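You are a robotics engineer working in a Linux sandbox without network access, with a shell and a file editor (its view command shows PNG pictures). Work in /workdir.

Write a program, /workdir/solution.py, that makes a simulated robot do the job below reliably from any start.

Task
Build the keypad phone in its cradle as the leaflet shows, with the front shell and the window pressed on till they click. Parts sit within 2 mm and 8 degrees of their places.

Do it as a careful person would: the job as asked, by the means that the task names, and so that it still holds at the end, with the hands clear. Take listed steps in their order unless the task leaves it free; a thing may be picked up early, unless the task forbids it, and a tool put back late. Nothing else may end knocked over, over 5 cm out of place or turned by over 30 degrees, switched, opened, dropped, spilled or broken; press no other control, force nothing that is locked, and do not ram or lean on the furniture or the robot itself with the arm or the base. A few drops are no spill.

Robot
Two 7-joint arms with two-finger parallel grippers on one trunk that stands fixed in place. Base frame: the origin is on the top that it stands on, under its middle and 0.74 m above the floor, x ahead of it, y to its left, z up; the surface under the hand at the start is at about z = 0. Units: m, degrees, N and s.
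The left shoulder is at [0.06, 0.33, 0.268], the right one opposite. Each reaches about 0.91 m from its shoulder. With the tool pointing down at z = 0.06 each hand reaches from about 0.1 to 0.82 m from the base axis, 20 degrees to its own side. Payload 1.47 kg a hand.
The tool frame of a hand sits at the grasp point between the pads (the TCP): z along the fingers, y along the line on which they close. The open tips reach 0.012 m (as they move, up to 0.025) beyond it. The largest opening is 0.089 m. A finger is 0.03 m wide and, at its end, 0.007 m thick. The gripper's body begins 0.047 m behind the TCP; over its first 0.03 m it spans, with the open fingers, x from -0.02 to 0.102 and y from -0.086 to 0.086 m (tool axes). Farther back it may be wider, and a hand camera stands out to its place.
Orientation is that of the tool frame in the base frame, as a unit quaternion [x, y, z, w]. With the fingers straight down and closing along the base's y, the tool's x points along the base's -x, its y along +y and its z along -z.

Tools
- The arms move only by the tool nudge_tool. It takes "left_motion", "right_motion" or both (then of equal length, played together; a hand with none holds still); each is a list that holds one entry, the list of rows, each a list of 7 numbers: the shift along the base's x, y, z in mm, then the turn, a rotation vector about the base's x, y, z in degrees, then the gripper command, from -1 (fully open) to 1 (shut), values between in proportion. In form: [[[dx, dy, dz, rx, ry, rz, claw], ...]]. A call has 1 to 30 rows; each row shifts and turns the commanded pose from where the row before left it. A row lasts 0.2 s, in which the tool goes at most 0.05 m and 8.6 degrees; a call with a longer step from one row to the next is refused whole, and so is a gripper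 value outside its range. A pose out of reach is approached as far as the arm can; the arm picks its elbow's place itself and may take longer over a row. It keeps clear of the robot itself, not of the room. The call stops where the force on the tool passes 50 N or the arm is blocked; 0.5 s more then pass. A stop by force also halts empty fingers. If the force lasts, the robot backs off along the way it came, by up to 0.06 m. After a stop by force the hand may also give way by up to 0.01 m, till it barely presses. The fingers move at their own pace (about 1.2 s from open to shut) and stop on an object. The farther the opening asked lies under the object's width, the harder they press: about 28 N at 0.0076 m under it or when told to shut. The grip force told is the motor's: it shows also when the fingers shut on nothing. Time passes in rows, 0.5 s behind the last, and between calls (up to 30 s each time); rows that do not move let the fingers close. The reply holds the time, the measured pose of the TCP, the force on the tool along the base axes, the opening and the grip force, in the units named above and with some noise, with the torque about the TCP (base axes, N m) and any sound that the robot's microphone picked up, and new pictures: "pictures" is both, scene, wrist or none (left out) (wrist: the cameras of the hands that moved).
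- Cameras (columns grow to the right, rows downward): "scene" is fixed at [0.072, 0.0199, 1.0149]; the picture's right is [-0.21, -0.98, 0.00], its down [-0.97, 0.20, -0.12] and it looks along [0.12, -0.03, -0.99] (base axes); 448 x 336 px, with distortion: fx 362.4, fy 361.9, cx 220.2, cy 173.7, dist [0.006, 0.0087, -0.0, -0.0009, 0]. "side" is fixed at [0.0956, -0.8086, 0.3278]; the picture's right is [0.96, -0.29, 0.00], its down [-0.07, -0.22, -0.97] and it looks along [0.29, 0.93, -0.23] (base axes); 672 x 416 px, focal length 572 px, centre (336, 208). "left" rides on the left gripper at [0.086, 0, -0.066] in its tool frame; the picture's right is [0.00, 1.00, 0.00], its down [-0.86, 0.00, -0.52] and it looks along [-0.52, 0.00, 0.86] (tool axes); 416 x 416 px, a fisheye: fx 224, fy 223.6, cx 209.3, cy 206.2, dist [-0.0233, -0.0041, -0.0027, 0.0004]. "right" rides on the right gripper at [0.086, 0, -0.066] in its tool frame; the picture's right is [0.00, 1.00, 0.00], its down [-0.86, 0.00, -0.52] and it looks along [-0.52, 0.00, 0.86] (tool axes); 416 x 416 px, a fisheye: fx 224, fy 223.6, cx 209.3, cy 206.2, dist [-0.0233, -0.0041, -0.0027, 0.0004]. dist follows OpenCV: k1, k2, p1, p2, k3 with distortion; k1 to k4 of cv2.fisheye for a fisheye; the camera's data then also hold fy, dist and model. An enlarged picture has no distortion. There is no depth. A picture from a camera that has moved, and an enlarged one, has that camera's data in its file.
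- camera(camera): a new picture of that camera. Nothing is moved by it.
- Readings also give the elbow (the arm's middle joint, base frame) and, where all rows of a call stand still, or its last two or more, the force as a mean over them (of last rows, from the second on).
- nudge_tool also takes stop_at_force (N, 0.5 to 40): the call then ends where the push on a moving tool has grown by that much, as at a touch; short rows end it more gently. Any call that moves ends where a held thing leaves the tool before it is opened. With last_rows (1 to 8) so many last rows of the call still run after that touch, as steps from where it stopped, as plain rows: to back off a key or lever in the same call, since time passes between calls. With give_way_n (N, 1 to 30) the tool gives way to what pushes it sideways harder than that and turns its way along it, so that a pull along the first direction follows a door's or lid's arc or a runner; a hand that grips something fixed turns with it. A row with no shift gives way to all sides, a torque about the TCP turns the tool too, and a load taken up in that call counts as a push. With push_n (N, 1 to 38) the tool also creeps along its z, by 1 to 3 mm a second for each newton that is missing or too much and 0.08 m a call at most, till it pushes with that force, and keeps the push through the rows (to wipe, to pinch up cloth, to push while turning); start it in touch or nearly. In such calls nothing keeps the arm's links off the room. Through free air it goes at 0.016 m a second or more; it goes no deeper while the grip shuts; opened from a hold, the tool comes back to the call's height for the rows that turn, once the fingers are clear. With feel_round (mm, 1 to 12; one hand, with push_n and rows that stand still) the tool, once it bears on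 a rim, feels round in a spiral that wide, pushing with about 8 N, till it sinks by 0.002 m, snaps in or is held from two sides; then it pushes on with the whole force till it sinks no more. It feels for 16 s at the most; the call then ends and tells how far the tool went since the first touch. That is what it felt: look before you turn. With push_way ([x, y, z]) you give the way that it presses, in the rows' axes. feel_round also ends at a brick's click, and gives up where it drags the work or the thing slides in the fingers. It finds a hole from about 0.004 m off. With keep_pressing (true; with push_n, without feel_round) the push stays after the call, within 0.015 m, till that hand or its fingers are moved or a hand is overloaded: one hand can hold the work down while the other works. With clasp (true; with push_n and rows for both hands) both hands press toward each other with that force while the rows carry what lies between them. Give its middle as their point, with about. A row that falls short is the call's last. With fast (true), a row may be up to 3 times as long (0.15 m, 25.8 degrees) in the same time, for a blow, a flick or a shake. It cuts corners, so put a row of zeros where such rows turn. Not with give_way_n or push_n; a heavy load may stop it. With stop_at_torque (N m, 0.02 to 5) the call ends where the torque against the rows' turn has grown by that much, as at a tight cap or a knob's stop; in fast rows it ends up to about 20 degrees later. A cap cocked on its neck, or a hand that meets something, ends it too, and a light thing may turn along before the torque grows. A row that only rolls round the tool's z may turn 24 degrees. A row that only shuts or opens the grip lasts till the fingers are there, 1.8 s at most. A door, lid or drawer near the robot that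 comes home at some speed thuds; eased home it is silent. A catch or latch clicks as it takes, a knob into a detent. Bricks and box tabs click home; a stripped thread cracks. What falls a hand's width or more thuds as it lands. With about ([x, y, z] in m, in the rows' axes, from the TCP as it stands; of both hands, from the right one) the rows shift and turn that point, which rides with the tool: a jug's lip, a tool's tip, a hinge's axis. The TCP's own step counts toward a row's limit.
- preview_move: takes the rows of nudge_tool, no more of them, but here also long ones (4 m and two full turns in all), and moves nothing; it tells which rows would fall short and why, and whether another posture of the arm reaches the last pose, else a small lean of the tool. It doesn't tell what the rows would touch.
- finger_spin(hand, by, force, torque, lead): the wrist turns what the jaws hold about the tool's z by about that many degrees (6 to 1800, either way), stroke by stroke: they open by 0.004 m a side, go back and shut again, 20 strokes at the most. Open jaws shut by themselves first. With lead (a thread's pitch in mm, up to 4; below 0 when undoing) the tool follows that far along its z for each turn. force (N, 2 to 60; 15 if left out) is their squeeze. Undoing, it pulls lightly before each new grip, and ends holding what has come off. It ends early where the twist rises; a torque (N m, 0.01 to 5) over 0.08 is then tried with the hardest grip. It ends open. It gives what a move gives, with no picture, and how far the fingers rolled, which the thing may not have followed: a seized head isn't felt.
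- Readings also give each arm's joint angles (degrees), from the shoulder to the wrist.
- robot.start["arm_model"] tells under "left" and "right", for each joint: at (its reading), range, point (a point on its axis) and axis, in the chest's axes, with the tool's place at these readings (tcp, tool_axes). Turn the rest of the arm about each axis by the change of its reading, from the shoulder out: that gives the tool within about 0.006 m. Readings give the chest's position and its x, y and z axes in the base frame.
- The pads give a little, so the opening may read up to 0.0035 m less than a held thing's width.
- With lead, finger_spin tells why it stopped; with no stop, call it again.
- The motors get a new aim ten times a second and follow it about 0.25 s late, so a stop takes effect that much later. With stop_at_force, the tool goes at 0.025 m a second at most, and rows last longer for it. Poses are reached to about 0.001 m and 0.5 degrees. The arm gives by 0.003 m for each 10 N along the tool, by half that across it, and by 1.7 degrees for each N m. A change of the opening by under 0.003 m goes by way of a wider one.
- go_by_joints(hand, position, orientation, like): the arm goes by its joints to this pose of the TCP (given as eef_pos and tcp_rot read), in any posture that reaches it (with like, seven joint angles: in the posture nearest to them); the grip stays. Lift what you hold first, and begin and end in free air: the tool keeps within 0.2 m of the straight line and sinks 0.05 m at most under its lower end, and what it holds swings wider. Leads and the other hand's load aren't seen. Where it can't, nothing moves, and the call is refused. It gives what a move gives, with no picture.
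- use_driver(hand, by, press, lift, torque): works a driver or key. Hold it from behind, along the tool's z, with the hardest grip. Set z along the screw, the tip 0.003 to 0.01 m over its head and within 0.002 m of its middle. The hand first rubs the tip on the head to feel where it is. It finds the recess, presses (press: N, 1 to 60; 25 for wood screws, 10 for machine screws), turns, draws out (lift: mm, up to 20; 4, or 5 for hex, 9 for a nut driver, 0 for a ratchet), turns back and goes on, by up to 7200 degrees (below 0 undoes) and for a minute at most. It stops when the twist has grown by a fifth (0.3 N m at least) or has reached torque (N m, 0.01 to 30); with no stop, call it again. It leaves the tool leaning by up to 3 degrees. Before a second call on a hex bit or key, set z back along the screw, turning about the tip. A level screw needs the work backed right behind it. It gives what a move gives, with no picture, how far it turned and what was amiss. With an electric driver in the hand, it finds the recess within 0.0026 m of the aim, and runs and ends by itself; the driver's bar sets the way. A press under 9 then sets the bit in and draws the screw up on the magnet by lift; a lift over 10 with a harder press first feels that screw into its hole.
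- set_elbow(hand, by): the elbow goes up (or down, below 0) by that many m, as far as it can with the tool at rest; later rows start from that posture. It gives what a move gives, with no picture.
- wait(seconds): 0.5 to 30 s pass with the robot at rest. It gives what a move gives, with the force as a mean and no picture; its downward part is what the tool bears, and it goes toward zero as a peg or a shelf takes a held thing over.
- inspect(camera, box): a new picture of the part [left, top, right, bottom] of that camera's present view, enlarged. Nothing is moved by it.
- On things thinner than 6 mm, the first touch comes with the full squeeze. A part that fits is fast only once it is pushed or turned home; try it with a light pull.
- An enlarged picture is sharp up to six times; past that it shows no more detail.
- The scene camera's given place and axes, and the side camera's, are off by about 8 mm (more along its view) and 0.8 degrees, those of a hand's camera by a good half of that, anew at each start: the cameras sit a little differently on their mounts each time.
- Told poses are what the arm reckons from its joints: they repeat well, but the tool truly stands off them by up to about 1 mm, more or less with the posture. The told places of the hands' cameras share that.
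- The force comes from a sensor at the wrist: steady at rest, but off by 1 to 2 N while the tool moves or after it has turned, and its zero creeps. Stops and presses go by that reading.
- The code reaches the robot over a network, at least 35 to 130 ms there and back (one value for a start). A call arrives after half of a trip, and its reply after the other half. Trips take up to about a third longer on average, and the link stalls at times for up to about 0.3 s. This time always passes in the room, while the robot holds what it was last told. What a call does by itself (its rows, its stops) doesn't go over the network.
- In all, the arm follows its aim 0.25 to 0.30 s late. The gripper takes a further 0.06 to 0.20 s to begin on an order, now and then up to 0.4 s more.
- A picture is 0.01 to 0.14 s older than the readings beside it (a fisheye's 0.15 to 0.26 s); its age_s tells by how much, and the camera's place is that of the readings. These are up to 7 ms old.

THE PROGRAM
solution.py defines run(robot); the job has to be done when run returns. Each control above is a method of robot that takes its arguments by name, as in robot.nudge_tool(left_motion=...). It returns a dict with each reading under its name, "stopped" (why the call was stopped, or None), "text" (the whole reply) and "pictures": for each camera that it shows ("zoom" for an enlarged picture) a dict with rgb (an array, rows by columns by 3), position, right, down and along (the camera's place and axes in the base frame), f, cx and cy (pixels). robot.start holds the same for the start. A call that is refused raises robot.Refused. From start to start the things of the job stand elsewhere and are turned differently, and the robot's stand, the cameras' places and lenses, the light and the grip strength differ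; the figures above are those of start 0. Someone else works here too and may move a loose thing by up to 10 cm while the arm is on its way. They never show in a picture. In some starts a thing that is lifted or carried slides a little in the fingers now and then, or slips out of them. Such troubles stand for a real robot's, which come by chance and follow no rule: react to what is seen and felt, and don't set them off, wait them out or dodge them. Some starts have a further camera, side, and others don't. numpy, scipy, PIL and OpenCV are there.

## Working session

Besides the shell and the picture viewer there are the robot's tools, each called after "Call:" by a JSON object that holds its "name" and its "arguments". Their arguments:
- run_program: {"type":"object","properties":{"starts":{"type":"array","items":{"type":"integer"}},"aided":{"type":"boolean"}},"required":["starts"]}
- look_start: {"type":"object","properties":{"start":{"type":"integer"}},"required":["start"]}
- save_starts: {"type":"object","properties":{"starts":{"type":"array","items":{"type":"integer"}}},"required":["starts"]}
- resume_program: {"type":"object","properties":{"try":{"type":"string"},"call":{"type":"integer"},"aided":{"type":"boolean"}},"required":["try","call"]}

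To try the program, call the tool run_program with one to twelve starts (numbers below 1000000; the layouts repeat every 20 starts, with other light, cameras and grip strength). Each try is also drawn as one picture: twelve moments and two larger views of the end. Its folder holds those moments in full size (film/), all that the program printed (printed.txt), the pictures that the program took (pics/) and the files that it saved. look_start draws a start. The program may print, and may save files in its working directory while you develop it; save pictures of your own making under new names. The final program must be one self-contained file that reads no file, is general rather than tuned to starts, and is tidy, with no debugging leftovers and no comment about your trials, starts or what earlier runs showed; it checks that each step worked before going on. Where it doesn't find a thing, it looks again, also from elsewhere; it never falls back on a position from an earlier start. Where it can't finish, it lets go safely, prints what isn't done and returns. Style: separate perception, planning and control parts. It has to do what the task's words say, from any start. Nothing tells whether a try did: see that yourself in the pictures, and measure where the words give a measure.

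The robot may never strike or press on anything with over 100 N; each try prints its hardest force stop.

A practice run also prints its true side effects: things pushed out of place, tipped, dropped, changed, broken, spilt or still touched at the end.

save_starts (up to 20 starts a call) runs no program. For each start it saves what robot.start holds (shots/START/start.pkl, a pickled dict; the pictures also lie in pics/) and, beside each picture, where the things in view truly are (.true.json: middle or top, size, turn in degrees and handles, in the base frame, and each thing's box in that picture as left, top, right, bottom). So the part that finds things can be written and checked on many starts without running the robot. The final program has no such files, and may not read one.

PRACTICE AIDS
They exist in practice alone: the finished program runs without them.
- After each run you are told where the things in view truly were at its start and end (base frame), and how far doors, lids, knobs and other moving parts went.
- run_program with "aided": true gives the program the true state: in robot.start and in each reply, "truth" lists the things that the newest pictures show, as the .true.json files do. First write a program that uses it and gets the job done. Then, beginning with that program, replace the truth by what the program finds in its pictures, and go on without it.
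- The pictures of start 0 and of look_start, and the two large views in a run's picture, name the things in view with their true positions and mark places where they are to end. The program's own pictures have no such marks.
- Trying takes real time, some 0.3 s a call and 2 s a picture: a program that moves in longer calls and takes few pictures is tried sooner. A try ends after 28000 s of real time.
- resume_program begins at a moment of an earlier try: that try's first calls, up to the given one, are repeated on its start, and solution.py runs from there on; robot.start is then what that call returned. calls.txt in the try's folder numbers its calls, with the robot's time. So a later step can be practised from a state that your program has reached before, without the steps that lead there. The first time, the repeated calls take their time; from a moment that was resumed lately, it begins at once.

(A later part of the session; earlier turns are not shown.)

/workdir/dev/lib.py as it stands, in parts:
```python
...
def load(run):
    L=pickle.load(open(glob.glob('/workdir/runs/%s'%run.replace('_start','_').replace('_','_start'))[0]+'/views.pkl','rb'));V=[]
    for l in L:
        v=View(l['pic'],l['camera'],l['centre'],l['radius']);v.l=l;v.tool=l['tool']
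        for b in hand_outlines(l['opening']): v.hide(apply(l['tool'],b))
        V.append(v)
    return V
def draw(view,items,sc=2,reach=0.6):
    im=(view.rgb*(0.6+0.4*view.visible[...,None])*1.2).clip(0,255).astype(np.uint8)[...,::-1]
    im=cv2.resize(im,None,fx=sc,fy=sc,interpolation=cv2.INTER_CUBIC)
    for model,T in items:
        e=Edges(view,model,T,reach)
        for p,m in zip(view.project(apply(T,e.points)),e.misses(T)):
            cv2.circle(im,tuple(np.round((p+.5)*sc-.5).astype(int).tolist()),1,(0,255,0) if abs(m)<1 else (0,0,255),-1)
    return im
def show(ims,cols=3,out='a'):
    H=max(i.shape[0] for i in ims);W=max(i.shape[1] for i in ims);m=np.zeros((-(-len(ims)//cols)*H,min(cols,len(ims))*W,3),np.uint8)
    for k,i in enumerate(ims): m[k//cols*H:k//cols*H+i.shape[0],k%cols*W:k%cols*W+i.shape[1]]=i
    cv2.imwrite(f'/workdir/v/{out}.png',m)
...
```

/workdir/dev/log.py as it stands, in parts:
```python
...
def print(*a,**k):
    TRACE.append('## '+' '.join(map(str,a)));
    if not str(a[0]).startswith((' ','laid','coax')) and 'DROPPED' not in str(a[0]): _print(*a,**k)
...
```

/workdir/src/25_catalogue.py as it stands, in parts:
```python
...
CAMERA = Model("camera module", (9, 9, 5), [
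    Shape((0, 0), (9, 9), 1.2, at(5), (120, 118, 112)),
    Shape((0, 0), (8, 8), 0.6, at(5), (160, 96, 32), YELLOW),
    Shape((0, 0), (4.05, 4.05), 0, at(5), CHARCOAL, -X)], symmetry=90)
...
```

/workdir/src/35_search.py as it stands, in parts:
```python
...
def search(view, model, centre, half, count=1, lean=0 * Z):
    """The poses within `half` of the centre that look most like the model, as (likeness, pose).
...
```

```bash
cd /workdir && grep -B12 -A6 "^957 r go_by" runs/025_start49/trace.txt | cut -c1-170; python3 - <<'E'
import cv2,numpy as np,glob
a=[cv2.imread(f) for f in sorted(glob.glob('/workdir/shots/9/pics/*.png'))];print(glob.glob('/workdir/shots/9/pics/*.png'))
cv2.imwrite('/workdir/v/a.png',np.hstack([cv2.resize(i,(int(i.shape[1]*416/i.shape[0]),416)) for i in a]))
E
```

```text
##    v286 measured camera module left 0.00  NONE near [ 284. -154.    5.] TRUE 351,-62,3 y-113 t180
914 l go_by [0 0 0]  pos [ 209.2 -224.6   75.3] F [0.4, -0.8, -0.6] open 60.0/60.0 g0  
918 l go_by [0 0 0]  pos [212.8 -96.9  71.7] F [0.2, -0.4, -0.4] open 60.0/60.0 g0  
922 l go_by [0 0 0]  pos [ 209.6 -101.8   78.6] F [0.2, -0.1, -0.8] open 60.0/60.0 g0  
##    v289 measured camera module left 0.21 -0.65/-0.65 NONE near [ 209. -110.    5.] TRUE 351,-62,3 y-113 t180
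925 l go_by [0 0 0]  pos [ 345.  -194.7  333.5] F [0.1, -0.4, -0.5] open 60.0/60.0 g0  
932 l go_by [0 0 0]  pos [ 334.5 -241.4   74.8] F [0.4, -0.1, -0.6] open 60.0/60.0 g0  
##    v300 measured camera module left 0.00  NONE near [ 334. -127.    5.] TRUE 351,-62,3 y-113 t180
940 l go_by [0 0 0]  pos [ 210.8 -359.8  120.7] F [0.2, -0.6, -0.8] open 60.0/60.0 g0  
947 l go_by [0 0 0]  pos [ 207.  -341.3   81. ] F [0.3, -0.9, -0.9] open 60.0/60.0 g0  
##    v302 measured camera module left 0.14  NONE near [ 203. -475.    5.] TRUE 351,-62,3 y-113 t180
955 l go_by [0 0 0]  pos [260.  330.2 517.8] F [0.4, -0.7, -0.7] open 60.0/60.0 g0  
957 r go_by [0 0 0]  pos [ 563.1 -359.4  238.4] F [2.2, -2.5, -0.9] open 60.4/60.0 g0 stopped (right hand): the force on the tool passed its limit at 50 N (the r 
##    ! the right arm was stopped (right hand): the force 
958 r go_by [0 0 0]  pos [ 582.  -363.6  219. ] F [0.1, -2.6, 0.5] open 60.4/60.0 g0 stopped (right hand): the force on the tool passed its limit at 50 N (the r 
##    ! the right arm was stopped (right hand): the force 
959 r go_by [0 0 0]  pos [ 589.2 -370.7  218.1] F [0.4, -2.7, 1.3] open 62.0/60.0 g1 stopped (right hand): the force on the tool passed its limit at 68 N (the r 
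##    ! the right arm was stopped (right hand): the force 
965 r go_by [0 0 0]  pos [ 259.6 -329.5  517.6] F [1.8, -2.4, -2.3] open 64.4/60.0 g0  
['/workdir/shots/9/pics/000_scene.png', '/workdir/shots/9/pics/000_left.png', '/workdir/shots/9/pics/000_right.png', '/workdir/shots/9/pics/000_side.png']
```

View /workdir/v/a.png

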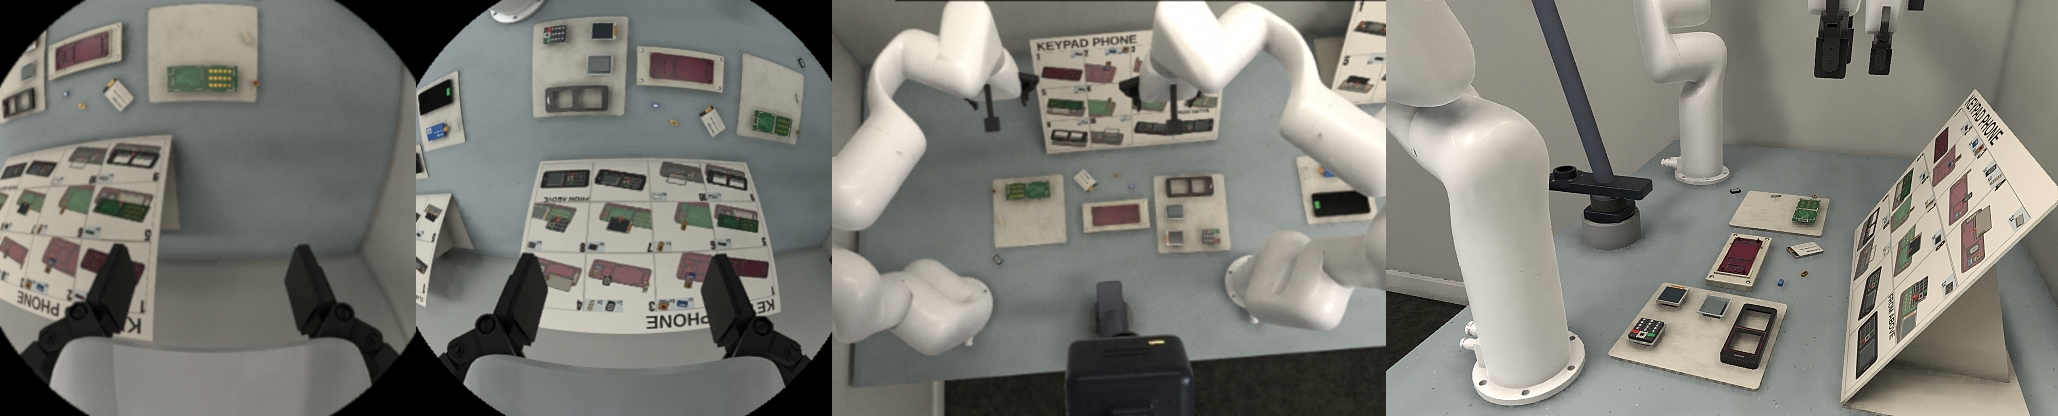

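```bash
cd /workdir && grep -h "in hand" runs/019*/trace.txt runs/025*/trace.txt | wc -l; python3 - <<'E'
import re,glob,numpy as np,collections
R=collections.defaultdict(list)
for f in sorted(glob.glob('/workdir/runs/019*/trace.txt')+glob.glob('/workdir/runs/018*/trace.txt')+glob.glob('/workdir/runs/025*/trace.txt')):
    for l in open(f):
        g=re.search(r'===== ([a-z ]+) t=',l)
        if g: m=g[1]
        g=re.search(r'v(\d+) in hand ([\d.]+) \[(.*?)\] TRUE (\S+) .* exp \[(.*?)\]',l)
        if g:
            d=np.array(g[3].split(),float);t=np.array(g[4].split(','),float)-np.array(g[5].split(),float)
            R[m].append((f.split('/')[3].replace('start',''),int(g[1]),float(g[2]),d,t))
for m,r in R.items():
    s=np.array([x[2] for x in r]);d=np.array([x[3] for x in r])
    print(m,len(r),'sup',np.percentile(s,[0,25,50]).round(2),'dx',d[:,0].mean().round(2),d[:,0].std().round(2),'dy',d[:,1].std().round(2),[(x[0],x[1],x[2],x[3][0]) for x in r if abs(x[3][0])>0.9 or x[2]<0.55])
E
cat > /tmp/a.py <<'E'
exec(open('/workdir/dev/lib.py').read())
V=load('025_53');ims=[]
for i in (115,119):
    n,a,b=V[i].l['fits'][0];ims+=[draw(V[i],[(CAMERA,a)],2)[216:616,216:616],draw(V[i],[(CAMERA,b)],2)[216:616,216:616]]
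ims+=[draw(V[i],[],1) for i in (124,125,126,128)]
show(ims,4)
E
python3 /tmp/a.py
```

```text
147
vibration motor 21 sup [0.76 0.86 0.92] dx -0.36 0.28 dy 0.11 []
camera module 23 sup [0.44 0.75 0.75] dx -0.48 0.83 dy 0.11 [('019_24', 56, 1.0, np.float64(1.4)), ('019_35', 61, 0.44, np.float64(-2.0)), ('025_44', 75, 0.52, np.float64(-2.2)), ('025_53', 115, 0.52, np.float64(-2.1)), ('025_53', 119, 0.53, np.float64(-1.9))]
loudspeaker 19 sup [0.81 0.94 0.97] dx -0.15 0.43 dy 0.12 [('019_33', 64, 0.94, np.float64(1.3))]
antenna block 19 sup [0.83 0.85 0.85] dx -0.31 0.2 dy 0.06 []
battery 16 sup [0.45 0.78 0.83] dx -0.39 1.76 dy 0.14 [('019_33', 118, 0.45, np.float64(-7.1))]
main board 14 sup [0.75 0.77 0.79] dx 0.11 0.19 dy 0.09 []
earpiece 13 sup [0.93 0.98 1.  ] dx -0.13 0.26 dy 0.08 []
display 14 sup [0.72 0.81 0.84] dx -0.14 0.28 dy 0.11 []
key mat 13 sup [0.65 0.81 0.82] dx 0.0 0.41 dy 0.34 [('019_36', 161, 0.76, np.float64(-1.1))]
front shell 14 sup [0.65 0.71 0.75] dx -0.34 0.31 dy 0.15 []
display window 14 sup [0.81 0.91 0.94] dx -0.04 0.23 dy 0.07 []
```

View /workdir/v/a.png

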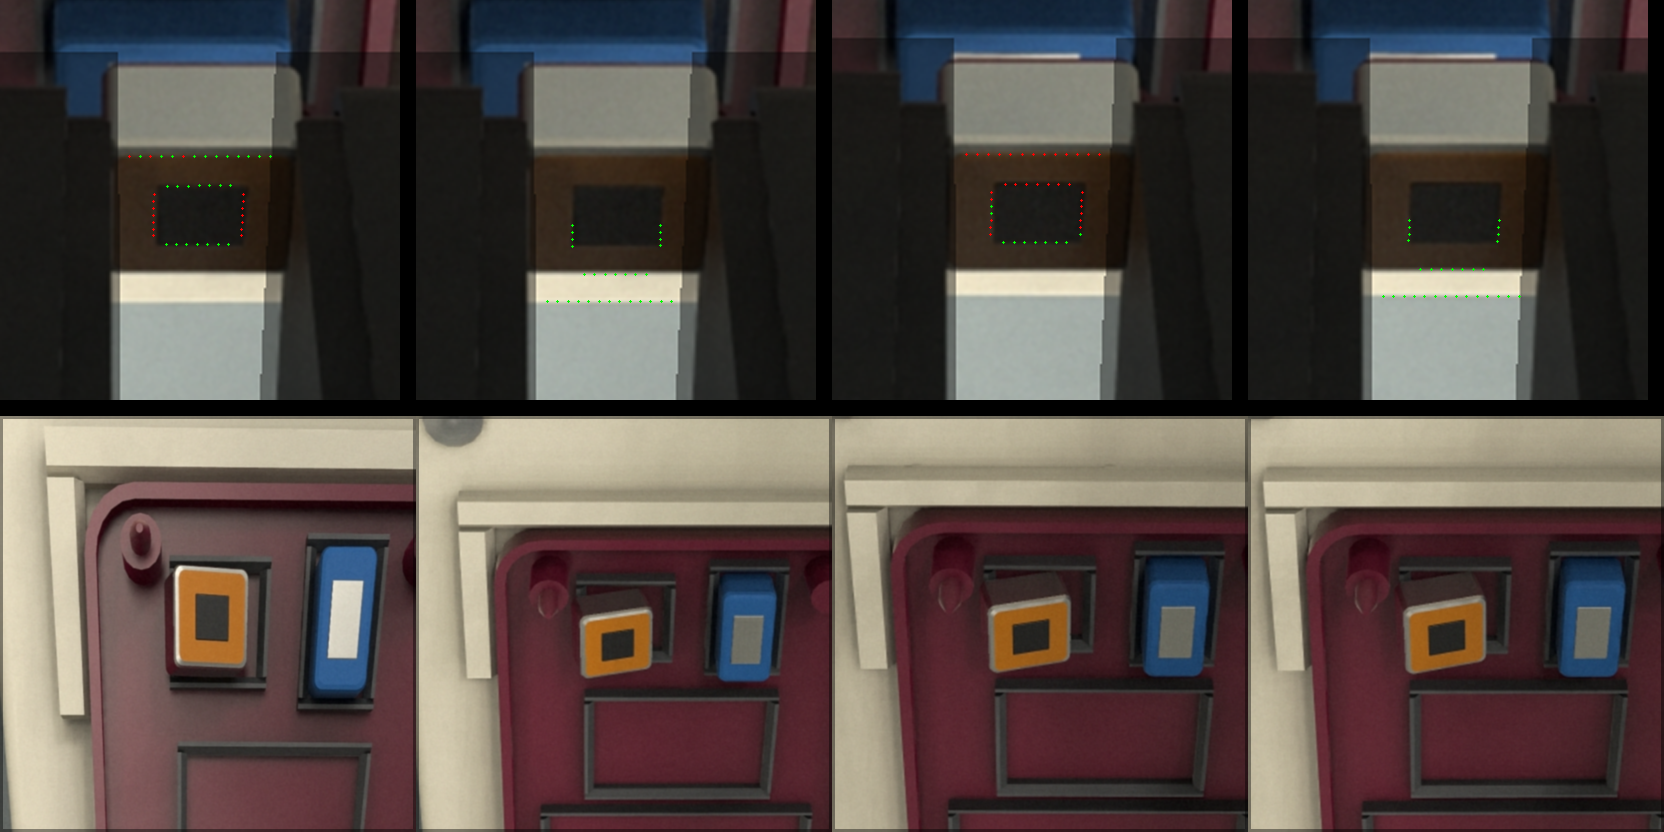

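```bash
cd /workdir && wc -l src/*.py && cat src/00_head.py src/10_geometry.py src/20_models.py
```

```text
   12 src/00_head.py
   83 src/10_geometry.py
  110 src/20_models.py
  149 src/25_catalogue.py
  156 src/30_edges.py
  259 src/35_search.py
  235 src/50_arms.py
  181 src/55_grasps.py
  189 src/60_hand.py
  252 src/70_bench.py
  296 src/80_builder.py
 1922 total
"""Builds the keypad phone in its cradle, in the order of the leaflet."""

import contextlib
import copy
import functools
import heapq
import itertools
from dataclasses import dataclass

import cv2
import numpy as np
from scipy.spatial.transform import Rotation
# --------------------------------------------------------------------------------------
# Geometry. Lengths are in mm, angles in degrees, poses are 4 x 4 matrices.
# --------------------------------------------------------------------------------------

X, Y, Z = np.eye(3)


def unit(v):
    return v / np.maximum(np.linalg.norm(v, axis=-1, keepdims=True), 1e-12)


def angle_between(a, b):
    return np.degrees(np.arccos(np.clip(unit(a) @ unit(b), -1, 1)))


def wrap(angle, period=360.0):
    return (angle + period / 2) % period - period / 2


def pose(position=(0, 0, 0), rotvec=(0, 0, 0)):
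    T = np.eye(4)
    T[:3, :3] = cv2.Rodrigues(np.radians(np.asarray(rotvec, float)))[0]
    T[:3, 3] = position
    return T


def frame(position, axes):
    return pose(position, Rotation.from_matrix(np.transpose(axes)).as_rotvec(degrees=True))


def turn(axis, angle):
    return pose(rotvec=axis * angle)


def flat(x, y, z, yaw=0.0):
    return pose((x, y, z), Z * yaw)


def moved(T, shift):
    return pose(shift) @ T


def inverse(T):
    return np.linalg.inv(T)


def apply(T, points):
    return np.asarray(points, float) @ T[:3, :3].T + T[:3, 3]


def yaw_of(T):
    return np.degrees(np.arctan2(T[1, 0] - T[0, 1], T[0, 0] + T[1, 1]))


def tilt_of(T):
    return angle_between(T[:3, 2], Z)


def difference(goal, now):
    """The shift and the rotation vector, in base axes, that take `now` to `goal`."""
    rotation = Rotation.from_matrix(goal[:3, :3] @ now[:3, :3].T)
    return np.r_[goal[:3, 3] - now[:3, 3], rotation.as_rotvec(degrees=True)]


def stepped(T, step):
    """The pose T after a shift and a turn about its own origin, both in base axes."""
    result = pose(rotvec=step[3:]) @ T
    result[:3, 3] = T[:3, 3] + step[:3]
    return result


def score_of(result):
    """The score that leads a tuple, as a key to sort by."""
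    return result[0]


def grid(centre, half, step):
    """Points of a square about the centre, indexed by their steps along x and y."""
    ticks = np.arange(-round(half / step), round(half / step) + 1) * step
    return np.stack(np.meshgrid(ticks, ticks, indexing="ij"), axis=-1) + np.asarray(centre)[:2]


FINGERS_DOWN = turn(Y, 180)
# --------------------------------------------------------------------------------------
# What the things look like. Each is a set of rounded rectangles in its own frame, whose
# origin is the middle of its underside.
# --------------------------------------------------------------------------------------

# Colour contrasts by which the two sides of an edge differ.
LIGHT, RED, YELLOW, GREEN = unit(np.array([[1, 1, 1], [1, -1, 0], [1, 0, -1], [-1, 1, 0]]))
DARK, ANY = -LIGHT, np.zeros(3)


def red_and_green(image):
    """The image with its reds and greens made to stand out."""
    return image + 4 * (image @ RED)[..., None] * RED


def edge_ways(image):
    """How the image's edges run. This still tells a glossy thing when it mirrors a lamp."""
    along_x, along_y = np.gradient(image, axis=(0, 1))
    slopes = along_x + 1j * along_y
    ways = np.sum(slopes ** 2, axis=2) / (np.sum(np.abs(slopes) ** 2, axis=2) + 150)
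    return np.dstack([ways.real, ways.imag, np.zeros_like(ways.real)])


@dataclass
class Shape:
    """A print, a body or an opening.

    `profile` lists (widening, height) for the rims that may form its outline in a picture,
    the top one first. `cue` is how its inside differs from its outside; with none, its
    outline is not used. `keep` selects the stretches of the outline that exist.
    """
    centre: tuple
    size: tuple
    radius: float
    profile: list
    colour: tuple = None
    cue: np.ndarray = None
    opening: bool = False
    keep: object = None

    def distance(self, points):
        """How far the points lie outside the shape, seen from above."""
        d = np.abs(points[..., :2] - self.centre) - np.array(self.size) / 2 + self.radius
        return np.linalg.norm(np.maximum(d, 0), axis=-1) + np.minimum(d.max(-1), 0) - self.radius

    def outline(self, spacing):
        """Points along the outline and the outward normals there."""
        core = np.array(self.size) / 2 - self.radius
        points, normals = [], []
        for side in range(4):
            angle = side * np.pi / 2
            normal = np.round([np.cos(angle), np.sin(angle)])
            along = np.array([-normal[1], normal[0]])
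            half = core[1 - side % 2] - (0.35 if self.radius < 0.5 else 0)
            count = int(np.ceil(2 * half / spacing))
            for k in range(count):
                points.append(normal * (core + self.radius) + along * half * ((2 * k + 1) / count - 1))
                normals.append(normal)
            count = int(np.ceil(self.radius * np.pi / 2 / spacing)) if self.radius >= 1.4 else 0
            for arc in angle + (np.arange(count) + 0.5) / max(count, 1) * np.pi / 2:
                normals.append(np.array([np.cos(arc), np.sin(arc)]))
                points.append((normal + along) * core + normals[-1] * self.radius)
        points, normals = np.array(points) + self.centre, np.array(normals)
        kept = self.keep(*points.T) if self.keep else slice(None)
        return points[kept], normals[kept]


class Model:
    """A thing's size and looks, with its edges and colours laid out as sample points.

    `solids` is what fingers coming from above can meet of it, where that is not just a box.
    `features` makes of an image what the thing is best told by.
    """

    def __init__(self, name, size, shapes, symmetry=360, solids=(), features=np.asarray):
        self.name, self.size, self.shapes, self.symmetry = name, np.array(size, float), shapes, symmetry
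        self.features = features
        self.radius = np.hypot(*self.size[:2]) / 2
        self.is_small = self.radius < 15
        self.top = Z * self.size[2]
        self.corners = np.array(list(itertools.product((-0.5, 0.5), (-0.5, 0.5), (0, 1)))) * self.size
        self.solids = solids or [Shape((0, 0), size[:2], 1, at(size[2]))]

        rims, normals, cues = [], [], []
        for shape in (s for s in shapes if s.cue is not None):
            points, outward = shape.outline(max(0.5, np.sqrt(self.radius) / 5))
            profile = (shape.profile * 2)[:2]
            rims.append(np.stack([np.c_[points + outward * wider, np.full(len(points), z)]
                                  for wider, z in profile], axis=1))
            sign = -1 if shape.opening else 1
            normals.append(np.c_[sign * outward, np.zeros(len(points))])
            cues.append(np.tile(sign * shape.cue, (len(points), 1)))
        self.rims, self.normals, self.cues = map(np.concatenate, (rims, normals, cues))

        spots = grid((0, 0), self.radius, self.radius / 20).reshape(-1, 2)
        spots = spots[shapes[0].distance(spots) < 0]
        self.spots, self.tints = np.c_[spots, np.full(len(spots), size[2])], self.paint(spots, self.radius / 20)

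    def paint(self, points, blur):
        """The thing's colours at these points of its top."""
        colours = np.zeros((*points.shape[:-1], 3)) + self.shapes[0].colour
        for shape in (s for s in self.shapes if s.colour):
            cover = np.clip(0.5 - shape.distance(points) / blur, 0, 1)[..., None]
            colours += cover * (shape.colour - colours)
        return colours


def at(*heights):
    """The profile of a shape with upright sides."""
    return [(0, z) for z in heights]
```

```bash
cd /workdir && cat src/25_catalogue.py src/30_edges.py
```

```text
CREAM, MAROON, CHARCOAL, GOLD = (165, 160, 147), (100, 45, 56), (48, 46, 45), (180, 138, 48)
TABLE = (100, 110, 111)
GREY_ON_MAROON = unit(np.array([-0.3, 1, 0.3]))

CRADLE_SIZE = (156, 72, 12)
LEAFLET_SIZE, LEAFLET_SLOPE = (323, 420), 55
FLOOR, RIBS, RIM, POSTS, PINS = 1.45, 3.45, 3.95, 7.35, 11.6      # heights in the back shell
POST_PLACES = [(x, y) for x in (-50.3, 50.3) for y in (-16.85, 16.85)]
SHELL_POCKETS = [((44, -7.5), (13, 6.4)), ((44, 7.5), (9, 9)), ((24, 0), (14, 22)),
                 ((-49.5, 0), (7, 22)), ((-15, 0), (53, 34))]
BOARD_POCKETS = [((48.7, 0), (6, 14)), ((21.55, 0), (41, 35)), ((-25, 0), (43, 37))]


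def ribs(pockets, wider, profile, cue):
    """The ribs round pockets; those of the long pockets leave the middle of each side open."""
    return [Shape(centre, np.add(size, wider), 0, profile, cue=cue,
                  keep=(lambda x, y, middle=centre[0]: abs(x - middle) > 14) if size[0] > 30 else None)
            for centre, size in pockets]


def walls(centre, inside, thickness, height):
    """Four straight walls round a rectangle."""
    outside = np.add(inside, 2 * thickness)
    return [Shape(centre + side * axis * (outside - thickness) / 2, np.where(axis, thickness, outside), 0, at(height))
            for axis in np.eye(2) for side in (-1, 1)]


BACK_SHELL = Model("back shell", (112, 47, RIM), [
    Shape((0, 0), (150, 66), 2, at(0), CREAM),
    Shape((0, 0), (112.3, 47.15), 6.2, at(RIM), MAROON, RED),
    Shape((0, 0), (109.6, 44.45), 4.9, at(RIM), cue=-RED),
    *ribs(SHELL_POCKETS, 3.3, at(RIBS), GREY_ON_MAROON),
    *[Shape(place, (4.7, 4.7), 2.35, at(POSTS), cue=LIGHT) for place in POST_PLACES]],
    solids=[Shape((0, 0), CRADLE_SIZE[:2], 1, at(0)), Shape((0, 0), (112, 47), 6, at(FLOOR)),
            *walls((0, 0), (109.6, 44.4), 5.5, RIM),
            *[wall for centre, size in SHELL_POCKETS for wall in walls(centre, size, 1.65, RIBS)],
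            *[Shape(place, (4.7, 4.7), 2.35, at(POSTS + 1)) for place in POST_PLACES],
            *[Shape(place, (2.6, 2.6), 1.3, at(PINS)) for place in POST_PLACES if place[1] > 0]])

SHELL_OUTLINE = Model("back shell", BACK_SHELL.size, BACK_SHELL.shapes[:2])

MOTOR = Model("vibration motor", (13, 6.4, 5), [
    Shape((0, 0), (13, 6.4), 1.2, at(5, 0), (35, 65, 105), -X),
    Shape((0, 0), (6.95, 3.55), 0, at(5), (140, 140, 132), X)], symmetry=180)

CAMERA = Model("camera module", (9, 9, 5), [
    Shape((0, 0), (9, 9), 1.2, at(5), (120, 118, 112)),
    Shape((0, 0), (8, 8), 0.6, at(5), (160, 96, 32), YELLOW),
    Shape((0, 0), (4.05, 4.05), 0, at(5), CHARCOAL, -X)], symmetry=90)

LOUDSPEAKER = Model("loudspeaker", (14, 22, 5), [
    Shape((0, 0), (14.05, 22.05), 2.2, at(4.7, 0), CHARCOAL, DARK),
    Shape((0, 0), (9.65, 16.8), 4.3, at(5), (145, 141, 133), LIGHT),
    Shape((0, 0), (5.75, 11.6), 2.8, at(5), (97, 95, 91), DARK)], symmetry=180)

ANTENNA = Model("antenna block", (7, 22, 5), [
    Shape((0, 0), (6.9, 21.9), 1.2, at(5), (165, 160, 147), LIGHT),
    *[Shape((0, 4 * k), (5, 1.6), 0, at(5), GOLD, YELLOW) for k in range(-2, 3)]], symmetry=180)

BATTERY = Model("battery", (53, 34, 5), [
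    Shape((0, 0), (52.8, 33.8), 1.6, at(5), (160, 157, 147), LIGHT),
    Shape((-11, 10.5), (24, 4.5), 0, at(5), (100, 104, 108)),
    Shape((-7.5, 0), (31, 3), 0, at(5), (110, 108, 102)),
    Shape((22.4, 0), (6.8, 32.7), 0, at(5), (35, 35, 35), DARK),
    *[Shape((23.2, -4.5 * k), (4.5, 3.2), 0, at(5), (150, 118, 45), X) for k in range(3)]])

MAIN_BOARD = Model("main board", (106, 42, 1), [
    Shape((0, 0), (106, 41.9), 0, at(1, 0), (48, 80, 56), DARK),
    *[Shape((-41.6 + 7 * i, 11.5 * j), (4.6, 4.6), 2.3, at(1.1), GOLD, X) for i in range(5) for j in (-1, 0, 1)],
    *ribs(BOARD_POCKETS, 2.7, at(2.5, 1), X),
    *[Shape((x, 16.85), (3.2, 3.2), 1.6, at(1), cue=-GREEN) for x in (-50.25, 50.25)]],
    solids=[Shape((0, 0), (106, 42), 0, at(1)), Shape((0, 0), (106, 40), 0, at(2.5))])

EARPIECE = Model("earpiece", (6, 14, 4), [
    Shape((0, 0), (6, 14.05), 1.55, at(4, 0), (160, 118, 38), YELLOW),
    Shape((0, 0), (2.7, 9.15), 0, at(4), CHARCOAL, -X)], symmetry=180)

DISPLAY = Model("display", (41, 35, 4), [
    Shape((0, 0), (48, 42), 0, at(0), TABLE),
    Shape((0, 0), (40.7, 34.85), 0, at(4), (180, 176, 166), LIGHT),
    Shape((2, 0), (34.55, 31.55), 0, at(4), (40, 47, 50), DARK),
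    Shape((-18.3, 0), (3.6, 21), 0, at(4), (185, 115, 30), -Z)], features=edge_ways)

KEY_MAT = Model("key mat", (39, 33, 7), [
    Shape((0, 0), (55, 49), 3, at(0), (125, 125, 118)),
    Shape((0, 0), (43, 37), 3, at(2), (100, 98, 92)),
    Shape((0, 0), (39, 33), 2.1, at(7, 2.15), (75, 73, 70), DARK),
    Shape((12.7, 0), (11.85, 11), 0, at(7), (150, 144, 132), LIGHT),
    Shape((12.7, 0), (5.25, 5.25), 0, at(7), (62, 60, 57), DARK),
    Shape((9.4, 11.15), (5.55, 9.4), 0, at(7), (80, 142, 84), Y),
    Shape((9.4, -11.15), (5.55, 9.4), 0, at(7), (155, 58, 50), X)],
    solids=[Shape((0, 0), (43, 37), 3, at(2)), Shape((0, 0), (39, 33), 2, at(7))], features=red_and_green)

FRONT_SHELL = Model("front shell", (112, 47, 10.2), [
    Shape((0, 0), (128, 63), 14, at(0), (125, 125, 118)),
    Shape((0, 0), (112, 46.85), 6.3, at(10.2, 0), (52, 49, 47), DARK),
    Shape((-25, 0), (40.9, 34.8), 0, at(10.2, 8.9), (95, 92, 84), ANY, opening=True),
    Shape((23.3, 0), (35.7, 32), 0, at(10.2, 8.9), (92, 89, 82), ANY, opening=True),
    Shape((22.1, 0), (47.15, 41.15), 0, at(11.5, 10.2), cue=RED),
    Shape((49.9, 0), (1.9, 12.3), 0, at(10.2), (160, 157, 150), LIGHT)],
    solids=[Shape((0, 0), (112, 47), 6, at(10.2)), Shape((22.1, 0), (47.2, 41.2), 0, at(11.5))])

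WINDOW = Model("display window", (44, 38, 2), [
    Shape((0, 0), (51, 45), 3, at(0), TABLE),
    Shape((0, 0), (44.1, 38.1), 3, at(2), (170, 167, 160), ANY),
    Shape((0, 0), (39.15, 33.15), 0, at(2), (98, 104, 99), ANY)], symmetry=180, features=edge_ways)

PARTS_BOARDS = [Model("parts board", (170, length, 5), [
    Shape((0, 0), (200, length + 30), 6, at(0), TABLE),
    Shape((0, 0), (170, length), 6, at(5), CREAM, YELLOW)], symmetry=180) for length in (170, 190)]

# The blocks on which the flat parts are laid out.
STANDS = {model: Model("stand", (*model.size[:2] - 14, 12), [Shape((0, 0), model.size[:2] - 14, 0, at(12), TABLE, ANY)])
          for model in (MAIN_BOARD, DISPLAY, KEY_MAT, WINDOW)}

# The leaflet's steps in their order: each part, what it goes onto, and its place there.
SEATS = {MOTOR: (BACK_SHELL, (44, -7.5, FLOOR)),
         CAMERA: (BACK_SHELL, (44, 7.5, FLOOR)),
         LOUDSPEAKER: (BACK_SHELL, (24, 0, FLOOR)),
         ANTENNA: (BACK_SHELL, (-49.5, 0, FLOOR)),
         BATTERY: (BACK_SHELL, (-15, 0, FLOOR)),
         MAIN_BOARD: (BACK_SHELL, (0, 0, POSTS)),
         EARPIECE: (MAIN_BOARD, (48.7, 0, 1)),
         DISPLAY: (MAIN_BOARD, (21.55, 0, 1)),
         KEY_MAT: (MAIN_BOARD, (-25, 0, 1)),
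         FRONT_SHELL: (BACK_SHELL, (0, 0, RIM)),
         WINDOW: (FRONT_SHELL, (22.1, 0, 10.8))}
CLICKING = (FRONT_SHELL, WINDOW)


@functools.cache
def toppled(model):
    """The plain boxes that a small part looks like upside down or on a side, with the part's pose in each.

    A box is set right by rolling it about its y; on a side, it has the part's top toward its x.
    """
    boxes, lengthwise = {}, 90 * (model.size[0] > model.size[1])
    for roll, yaw in ((180, 0), (90, 0), (90, 90)):
        if model.is_small and yaw < model.symmetry:
            T = turn(Y, roll) @ turn(Z, lengthwise + yaw)
            size = np.abs(apply(T, model.size))
            radius = model.shapes[0].radius if roll == 180 else 0.7
            shapes = [Shape((0, 0), size[:2] - 0.2, radius, profile, model.shapes[0].colour, ANY)
                      for profile in (at(size[2] - 0.1), at(size[2] - 0.1, 0.1))]
            box = Model(model.name, size, shapes, symmetry=180 if roll == 180 else 360)
            boxes[box] = moved(T, box.top / 2 - apply(T, model.top / 2))
    return boxes
# --------------------------------------------------------------------------------------
# Perception: pictures, and fitting a model's edges to them
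# --------------------------------------------------------------------------------------

class View:
    """A picture without distortion of what lies within `radius` of `target`, and the camera's pose."""

    def __init__(self, picture, camera, target, radius):
        self.rgb = cv2.GaussianBlur(picture["rgb"].astype(np.float32), (0, 0), 0.7)
        self.focal = picture["f"]
        self.centre = np.array([picture["cx"], picture["cy"]])
        self.camera, self.target, self.radius = camera, target, radius
        self.visible = np.pad(np.ones(np.array(self.rgb.shape[:2]) - 6, np.uint8), 3)

    def hide(self, corners):
        """Leaves out of the picture what lies behind the convex body with these corners."""
        cv2.fillConvexPoly(self.visible, cv2.convexHull(self.project(corners).astype(np.int32)), 0)

    def project(self, points):
        local = (points - self.camera[:3, 3]) @ self.camera[:3, :3]
        return local[..., :2] / np.maximum(local[..., 2:], 1.0) * self.focal + self.centre

    def contains(self, pixels):
        index = np.clip(pixels + 0.5, 0, np.array(self.visible.shape[::-1]) - 1).astype(int)
        return self.visible[index[..., 1], index[..., 0]] > 0

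    def colours(self, pixels):
        """The colours at a two-dimensional array of pixels."""
        return cv2.remap(self.rgb, pixels.astype(np.float32), None, cv2.INTER_LINEAR,
                         borderMode=cv2.BORDER_REPLICATE)

    def pixel_size(self, point):
        return max((point - self.camera[:3, 3]) @ self.camera[:3, 2], 1.0) / self.focal


def fisheye_box(lens, points):
    """The box of a hand camera's picture whose enlargement shows the points, given in the camera's frame."""
    slopes = points[:, :2] / points[:, 2:]
    half = max(np.ptp(slopes, axis=0).max() / 2, 0.16)
    corners = (slopes.min(axis=0) + slopes.max(axis=0)) / 2 + half * np.array([(-1, -1), (-1, 1), (1, -1), (1, 1)])
    angle = np.arctan(np.linalg.norm(corners, axis=1, keepdims=True))
    bent = angle * np.polyval([*lens["dist"][::-1], 1], angle ** 2)
    pixels = unit(corners) * bent * lens["f"] + (lens["cx"], lens["cy"])
    box = np.clip(np.sort(pixels, axis=0)[1:3], [[0], [50]], len(lens["rgb"]) - np.array([[50], [0]]))
    return box.round().astype(int).ravel().tolist()


def outline_in(view, model, T):
    """The points of a model that form its edges in a picture, and the outward normals there in the picture."""
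    rims = view.project(apply(T, model.rims))
    top = model.rims[:, 0]
    along = unit(view.project(apply(T, top + 0.1 * np.cross(Z, model.normals))) - rims[:, 0])
    outward = view.project(apply(T, top + 0.1 * model.normals)) - rims[:, 0]
    normals = along[:, ::-1] * [1, -1]
    normals *= np.sign(np.sum(normals * outward, axis=1))[:, None]
    outermost = np.argmax(np.sum(rims * normals[:, None], axis=2), axis=1)
    return model.rims[np.arange(len(rims)), outermost], normals


class Edges:
    """Where a picture shows the edges of a model, within `reach` of where a pose puts them."""

    def __init__(self, view, model, T, reach):
        points, normals = outline_in(view, model, T)
        pixels, index = view.project(apply(T, points)), np.arange(len(points))
        self.scale = view.pixel_size(T[:3, 3])
        span = max(reach / self.scale, 2.0)
        offsets = np.arange(-np.ceil(span) - 2, np.ceil(span) + 2.1, 0.5)
        profile = view.colours(pixels[:, None] + offsets[:, None] * normals[:, None])
        slope, offsets = profile[:, :-4] - profile[:, 4:], offsets[2:-2]
        contrast = np.where(model.cues.any(axis=1)[:, None],
                            np.einsum("nsc,nc->ns", slope, model.cues), np.linalg.norm(slope, axis=2))
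        before, here, after = contrast[:, :-2], contrast[:, 1:-1], contrast[:, 2:]
        offsets = offsets[1:-1]
        peaks = here * ((here >= before) & (here > after))
        best = index, np.argmax(peaks * np.exp(-(offsets / span) ** 2), axis=1)
        bend = np.minimum(before[best] - 2 * here[best] + after[best], -1e-6)
        offset = offsets[best[1]] + 0.25 * (before[best] - after[best]) / bend

        self.in_view = view.contains(pixels)
        self.found = found = self.in_view & (peaks[best] > 4)
        self.view, self.points, self.normals = view, points[found], normals[found]
        self.pixels = (pixels + offset[:, None] * normals)[found]
        self.weights = np.minimum(peaks[best][found] / 20, 1.0)

    def misses(self, T):
        """How far, in pixels, each edge at the pose T lies from where it was found."""
        return np.sum((self.view.project(apply(T, self.points)) - self.pixels) * self.normals, axis=1)


def robust_solve(misses, start, spread, weights, tolerance):
    """The parameters that make `misses` small, ignoring misses well above `tolerance`.

    Each parameter is expected within its `spread` of zero; one with no spread is fixed.
    """
    x, free = np.array(start, float), np.flatnonzero(spread)
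    stiffness = 1 / np.asarray(spread, float)[free] ** 2
    for _ in range(5):
        miss = misses(x)
        jacobian = np.array([misses(x + 0.01 * np.eye(len(x))[k]) - miss for k in free]) / 0.01
        weighted = jacobian * weights / (1 + (miss / tolerance) ** 2) ** 2
        x[free] -= np.linalg.solve(weighted @ jacobian.T + np.diag(stiffness),
                                   weighted @ miss + stiffness * x[free])
    return x


def narrowing(reach):
    """Ever shorter search distances, down to a quarter of a millimetre."""
    return np.geomspace(reach, 0.25, 3 + int(np.log2(max(reach, 0.25) / 0.25)))


def tolerances(edges, reach):
    return np.concatenate([np.full(len(e.weights), max(1.0, 1.2 * reach / e.scale)) for e in edges])


SLIDING = (20, 20, 0, 0, 0, 20)
LEVEL = (20, 20, 20, 0, 0, 20)
FREE = (20, 20, 20, 20, 20, 20)


def best_fit(views, model, guesses, spread=SLIDING, reach=1.5):
    """The pose near one of the guesses at which the model's edges lie on those in the pictures, and its support.

    `spread` tells how far it may shift along and turn about its own axes. The arm's reckoning
    differs a little from one posture to the next, so two lines of sight need not quite meet.
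    """
    rays = [view.camera[:3, 3] - guesses[0][:3, 3] for view in views]
    skews = np.outer(np.linspace(-1, 1, len(views)), unit(np.cross(rays[0], rays[-1])))

    def fitted(guess):
        def varied(x):
            T = guess @ pose(model.top + x[:3], x[3:6]) @ pose(-model.top)
            return [moved(T, x[6] * skew) for skew in skews]

        def misses(x):
            return np.concatenate([e.misses(T) for e, T in zip(edges, varied(x))])

        x = np.zeros(7)
        for distance in narrowing(reach):
            edges = [Edges(view, model, T, distance) for view, T in zip(views, varied(x))]
            x = robust_solve(misses, x, (*spread, 0.3 * (len(views) > 1)),
                             np.concatenate([e.weights for e in edges]), tolerances(edges, distance))
        return np.mean(varied(x), axis=0), edge_support(views, model, varied(x))

    return max(map(fitted, guesses), key=lambda result: result[1])


def fit(views, model, guess, spread=SLIDING, reach=1.5):
    return best_fit(views, model, [guess], spread, reach)[0]


def edge_support(views, model, poses):
    """The share of the model's edges that the pictures show where its pose for each puts them."""
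    edges = [Edges(view, model, T, 0.6) for view, T in zip(views, poses)]
    hits = sum(np.sum(np.abs(e.misses(T)) < max(0.8, 0.2 / e.scale)) for e, T in zip(edges, poses))
    return hits / max(sum(e.in_view.sum() for e in edges), 0.3 * len(model.rims))
```

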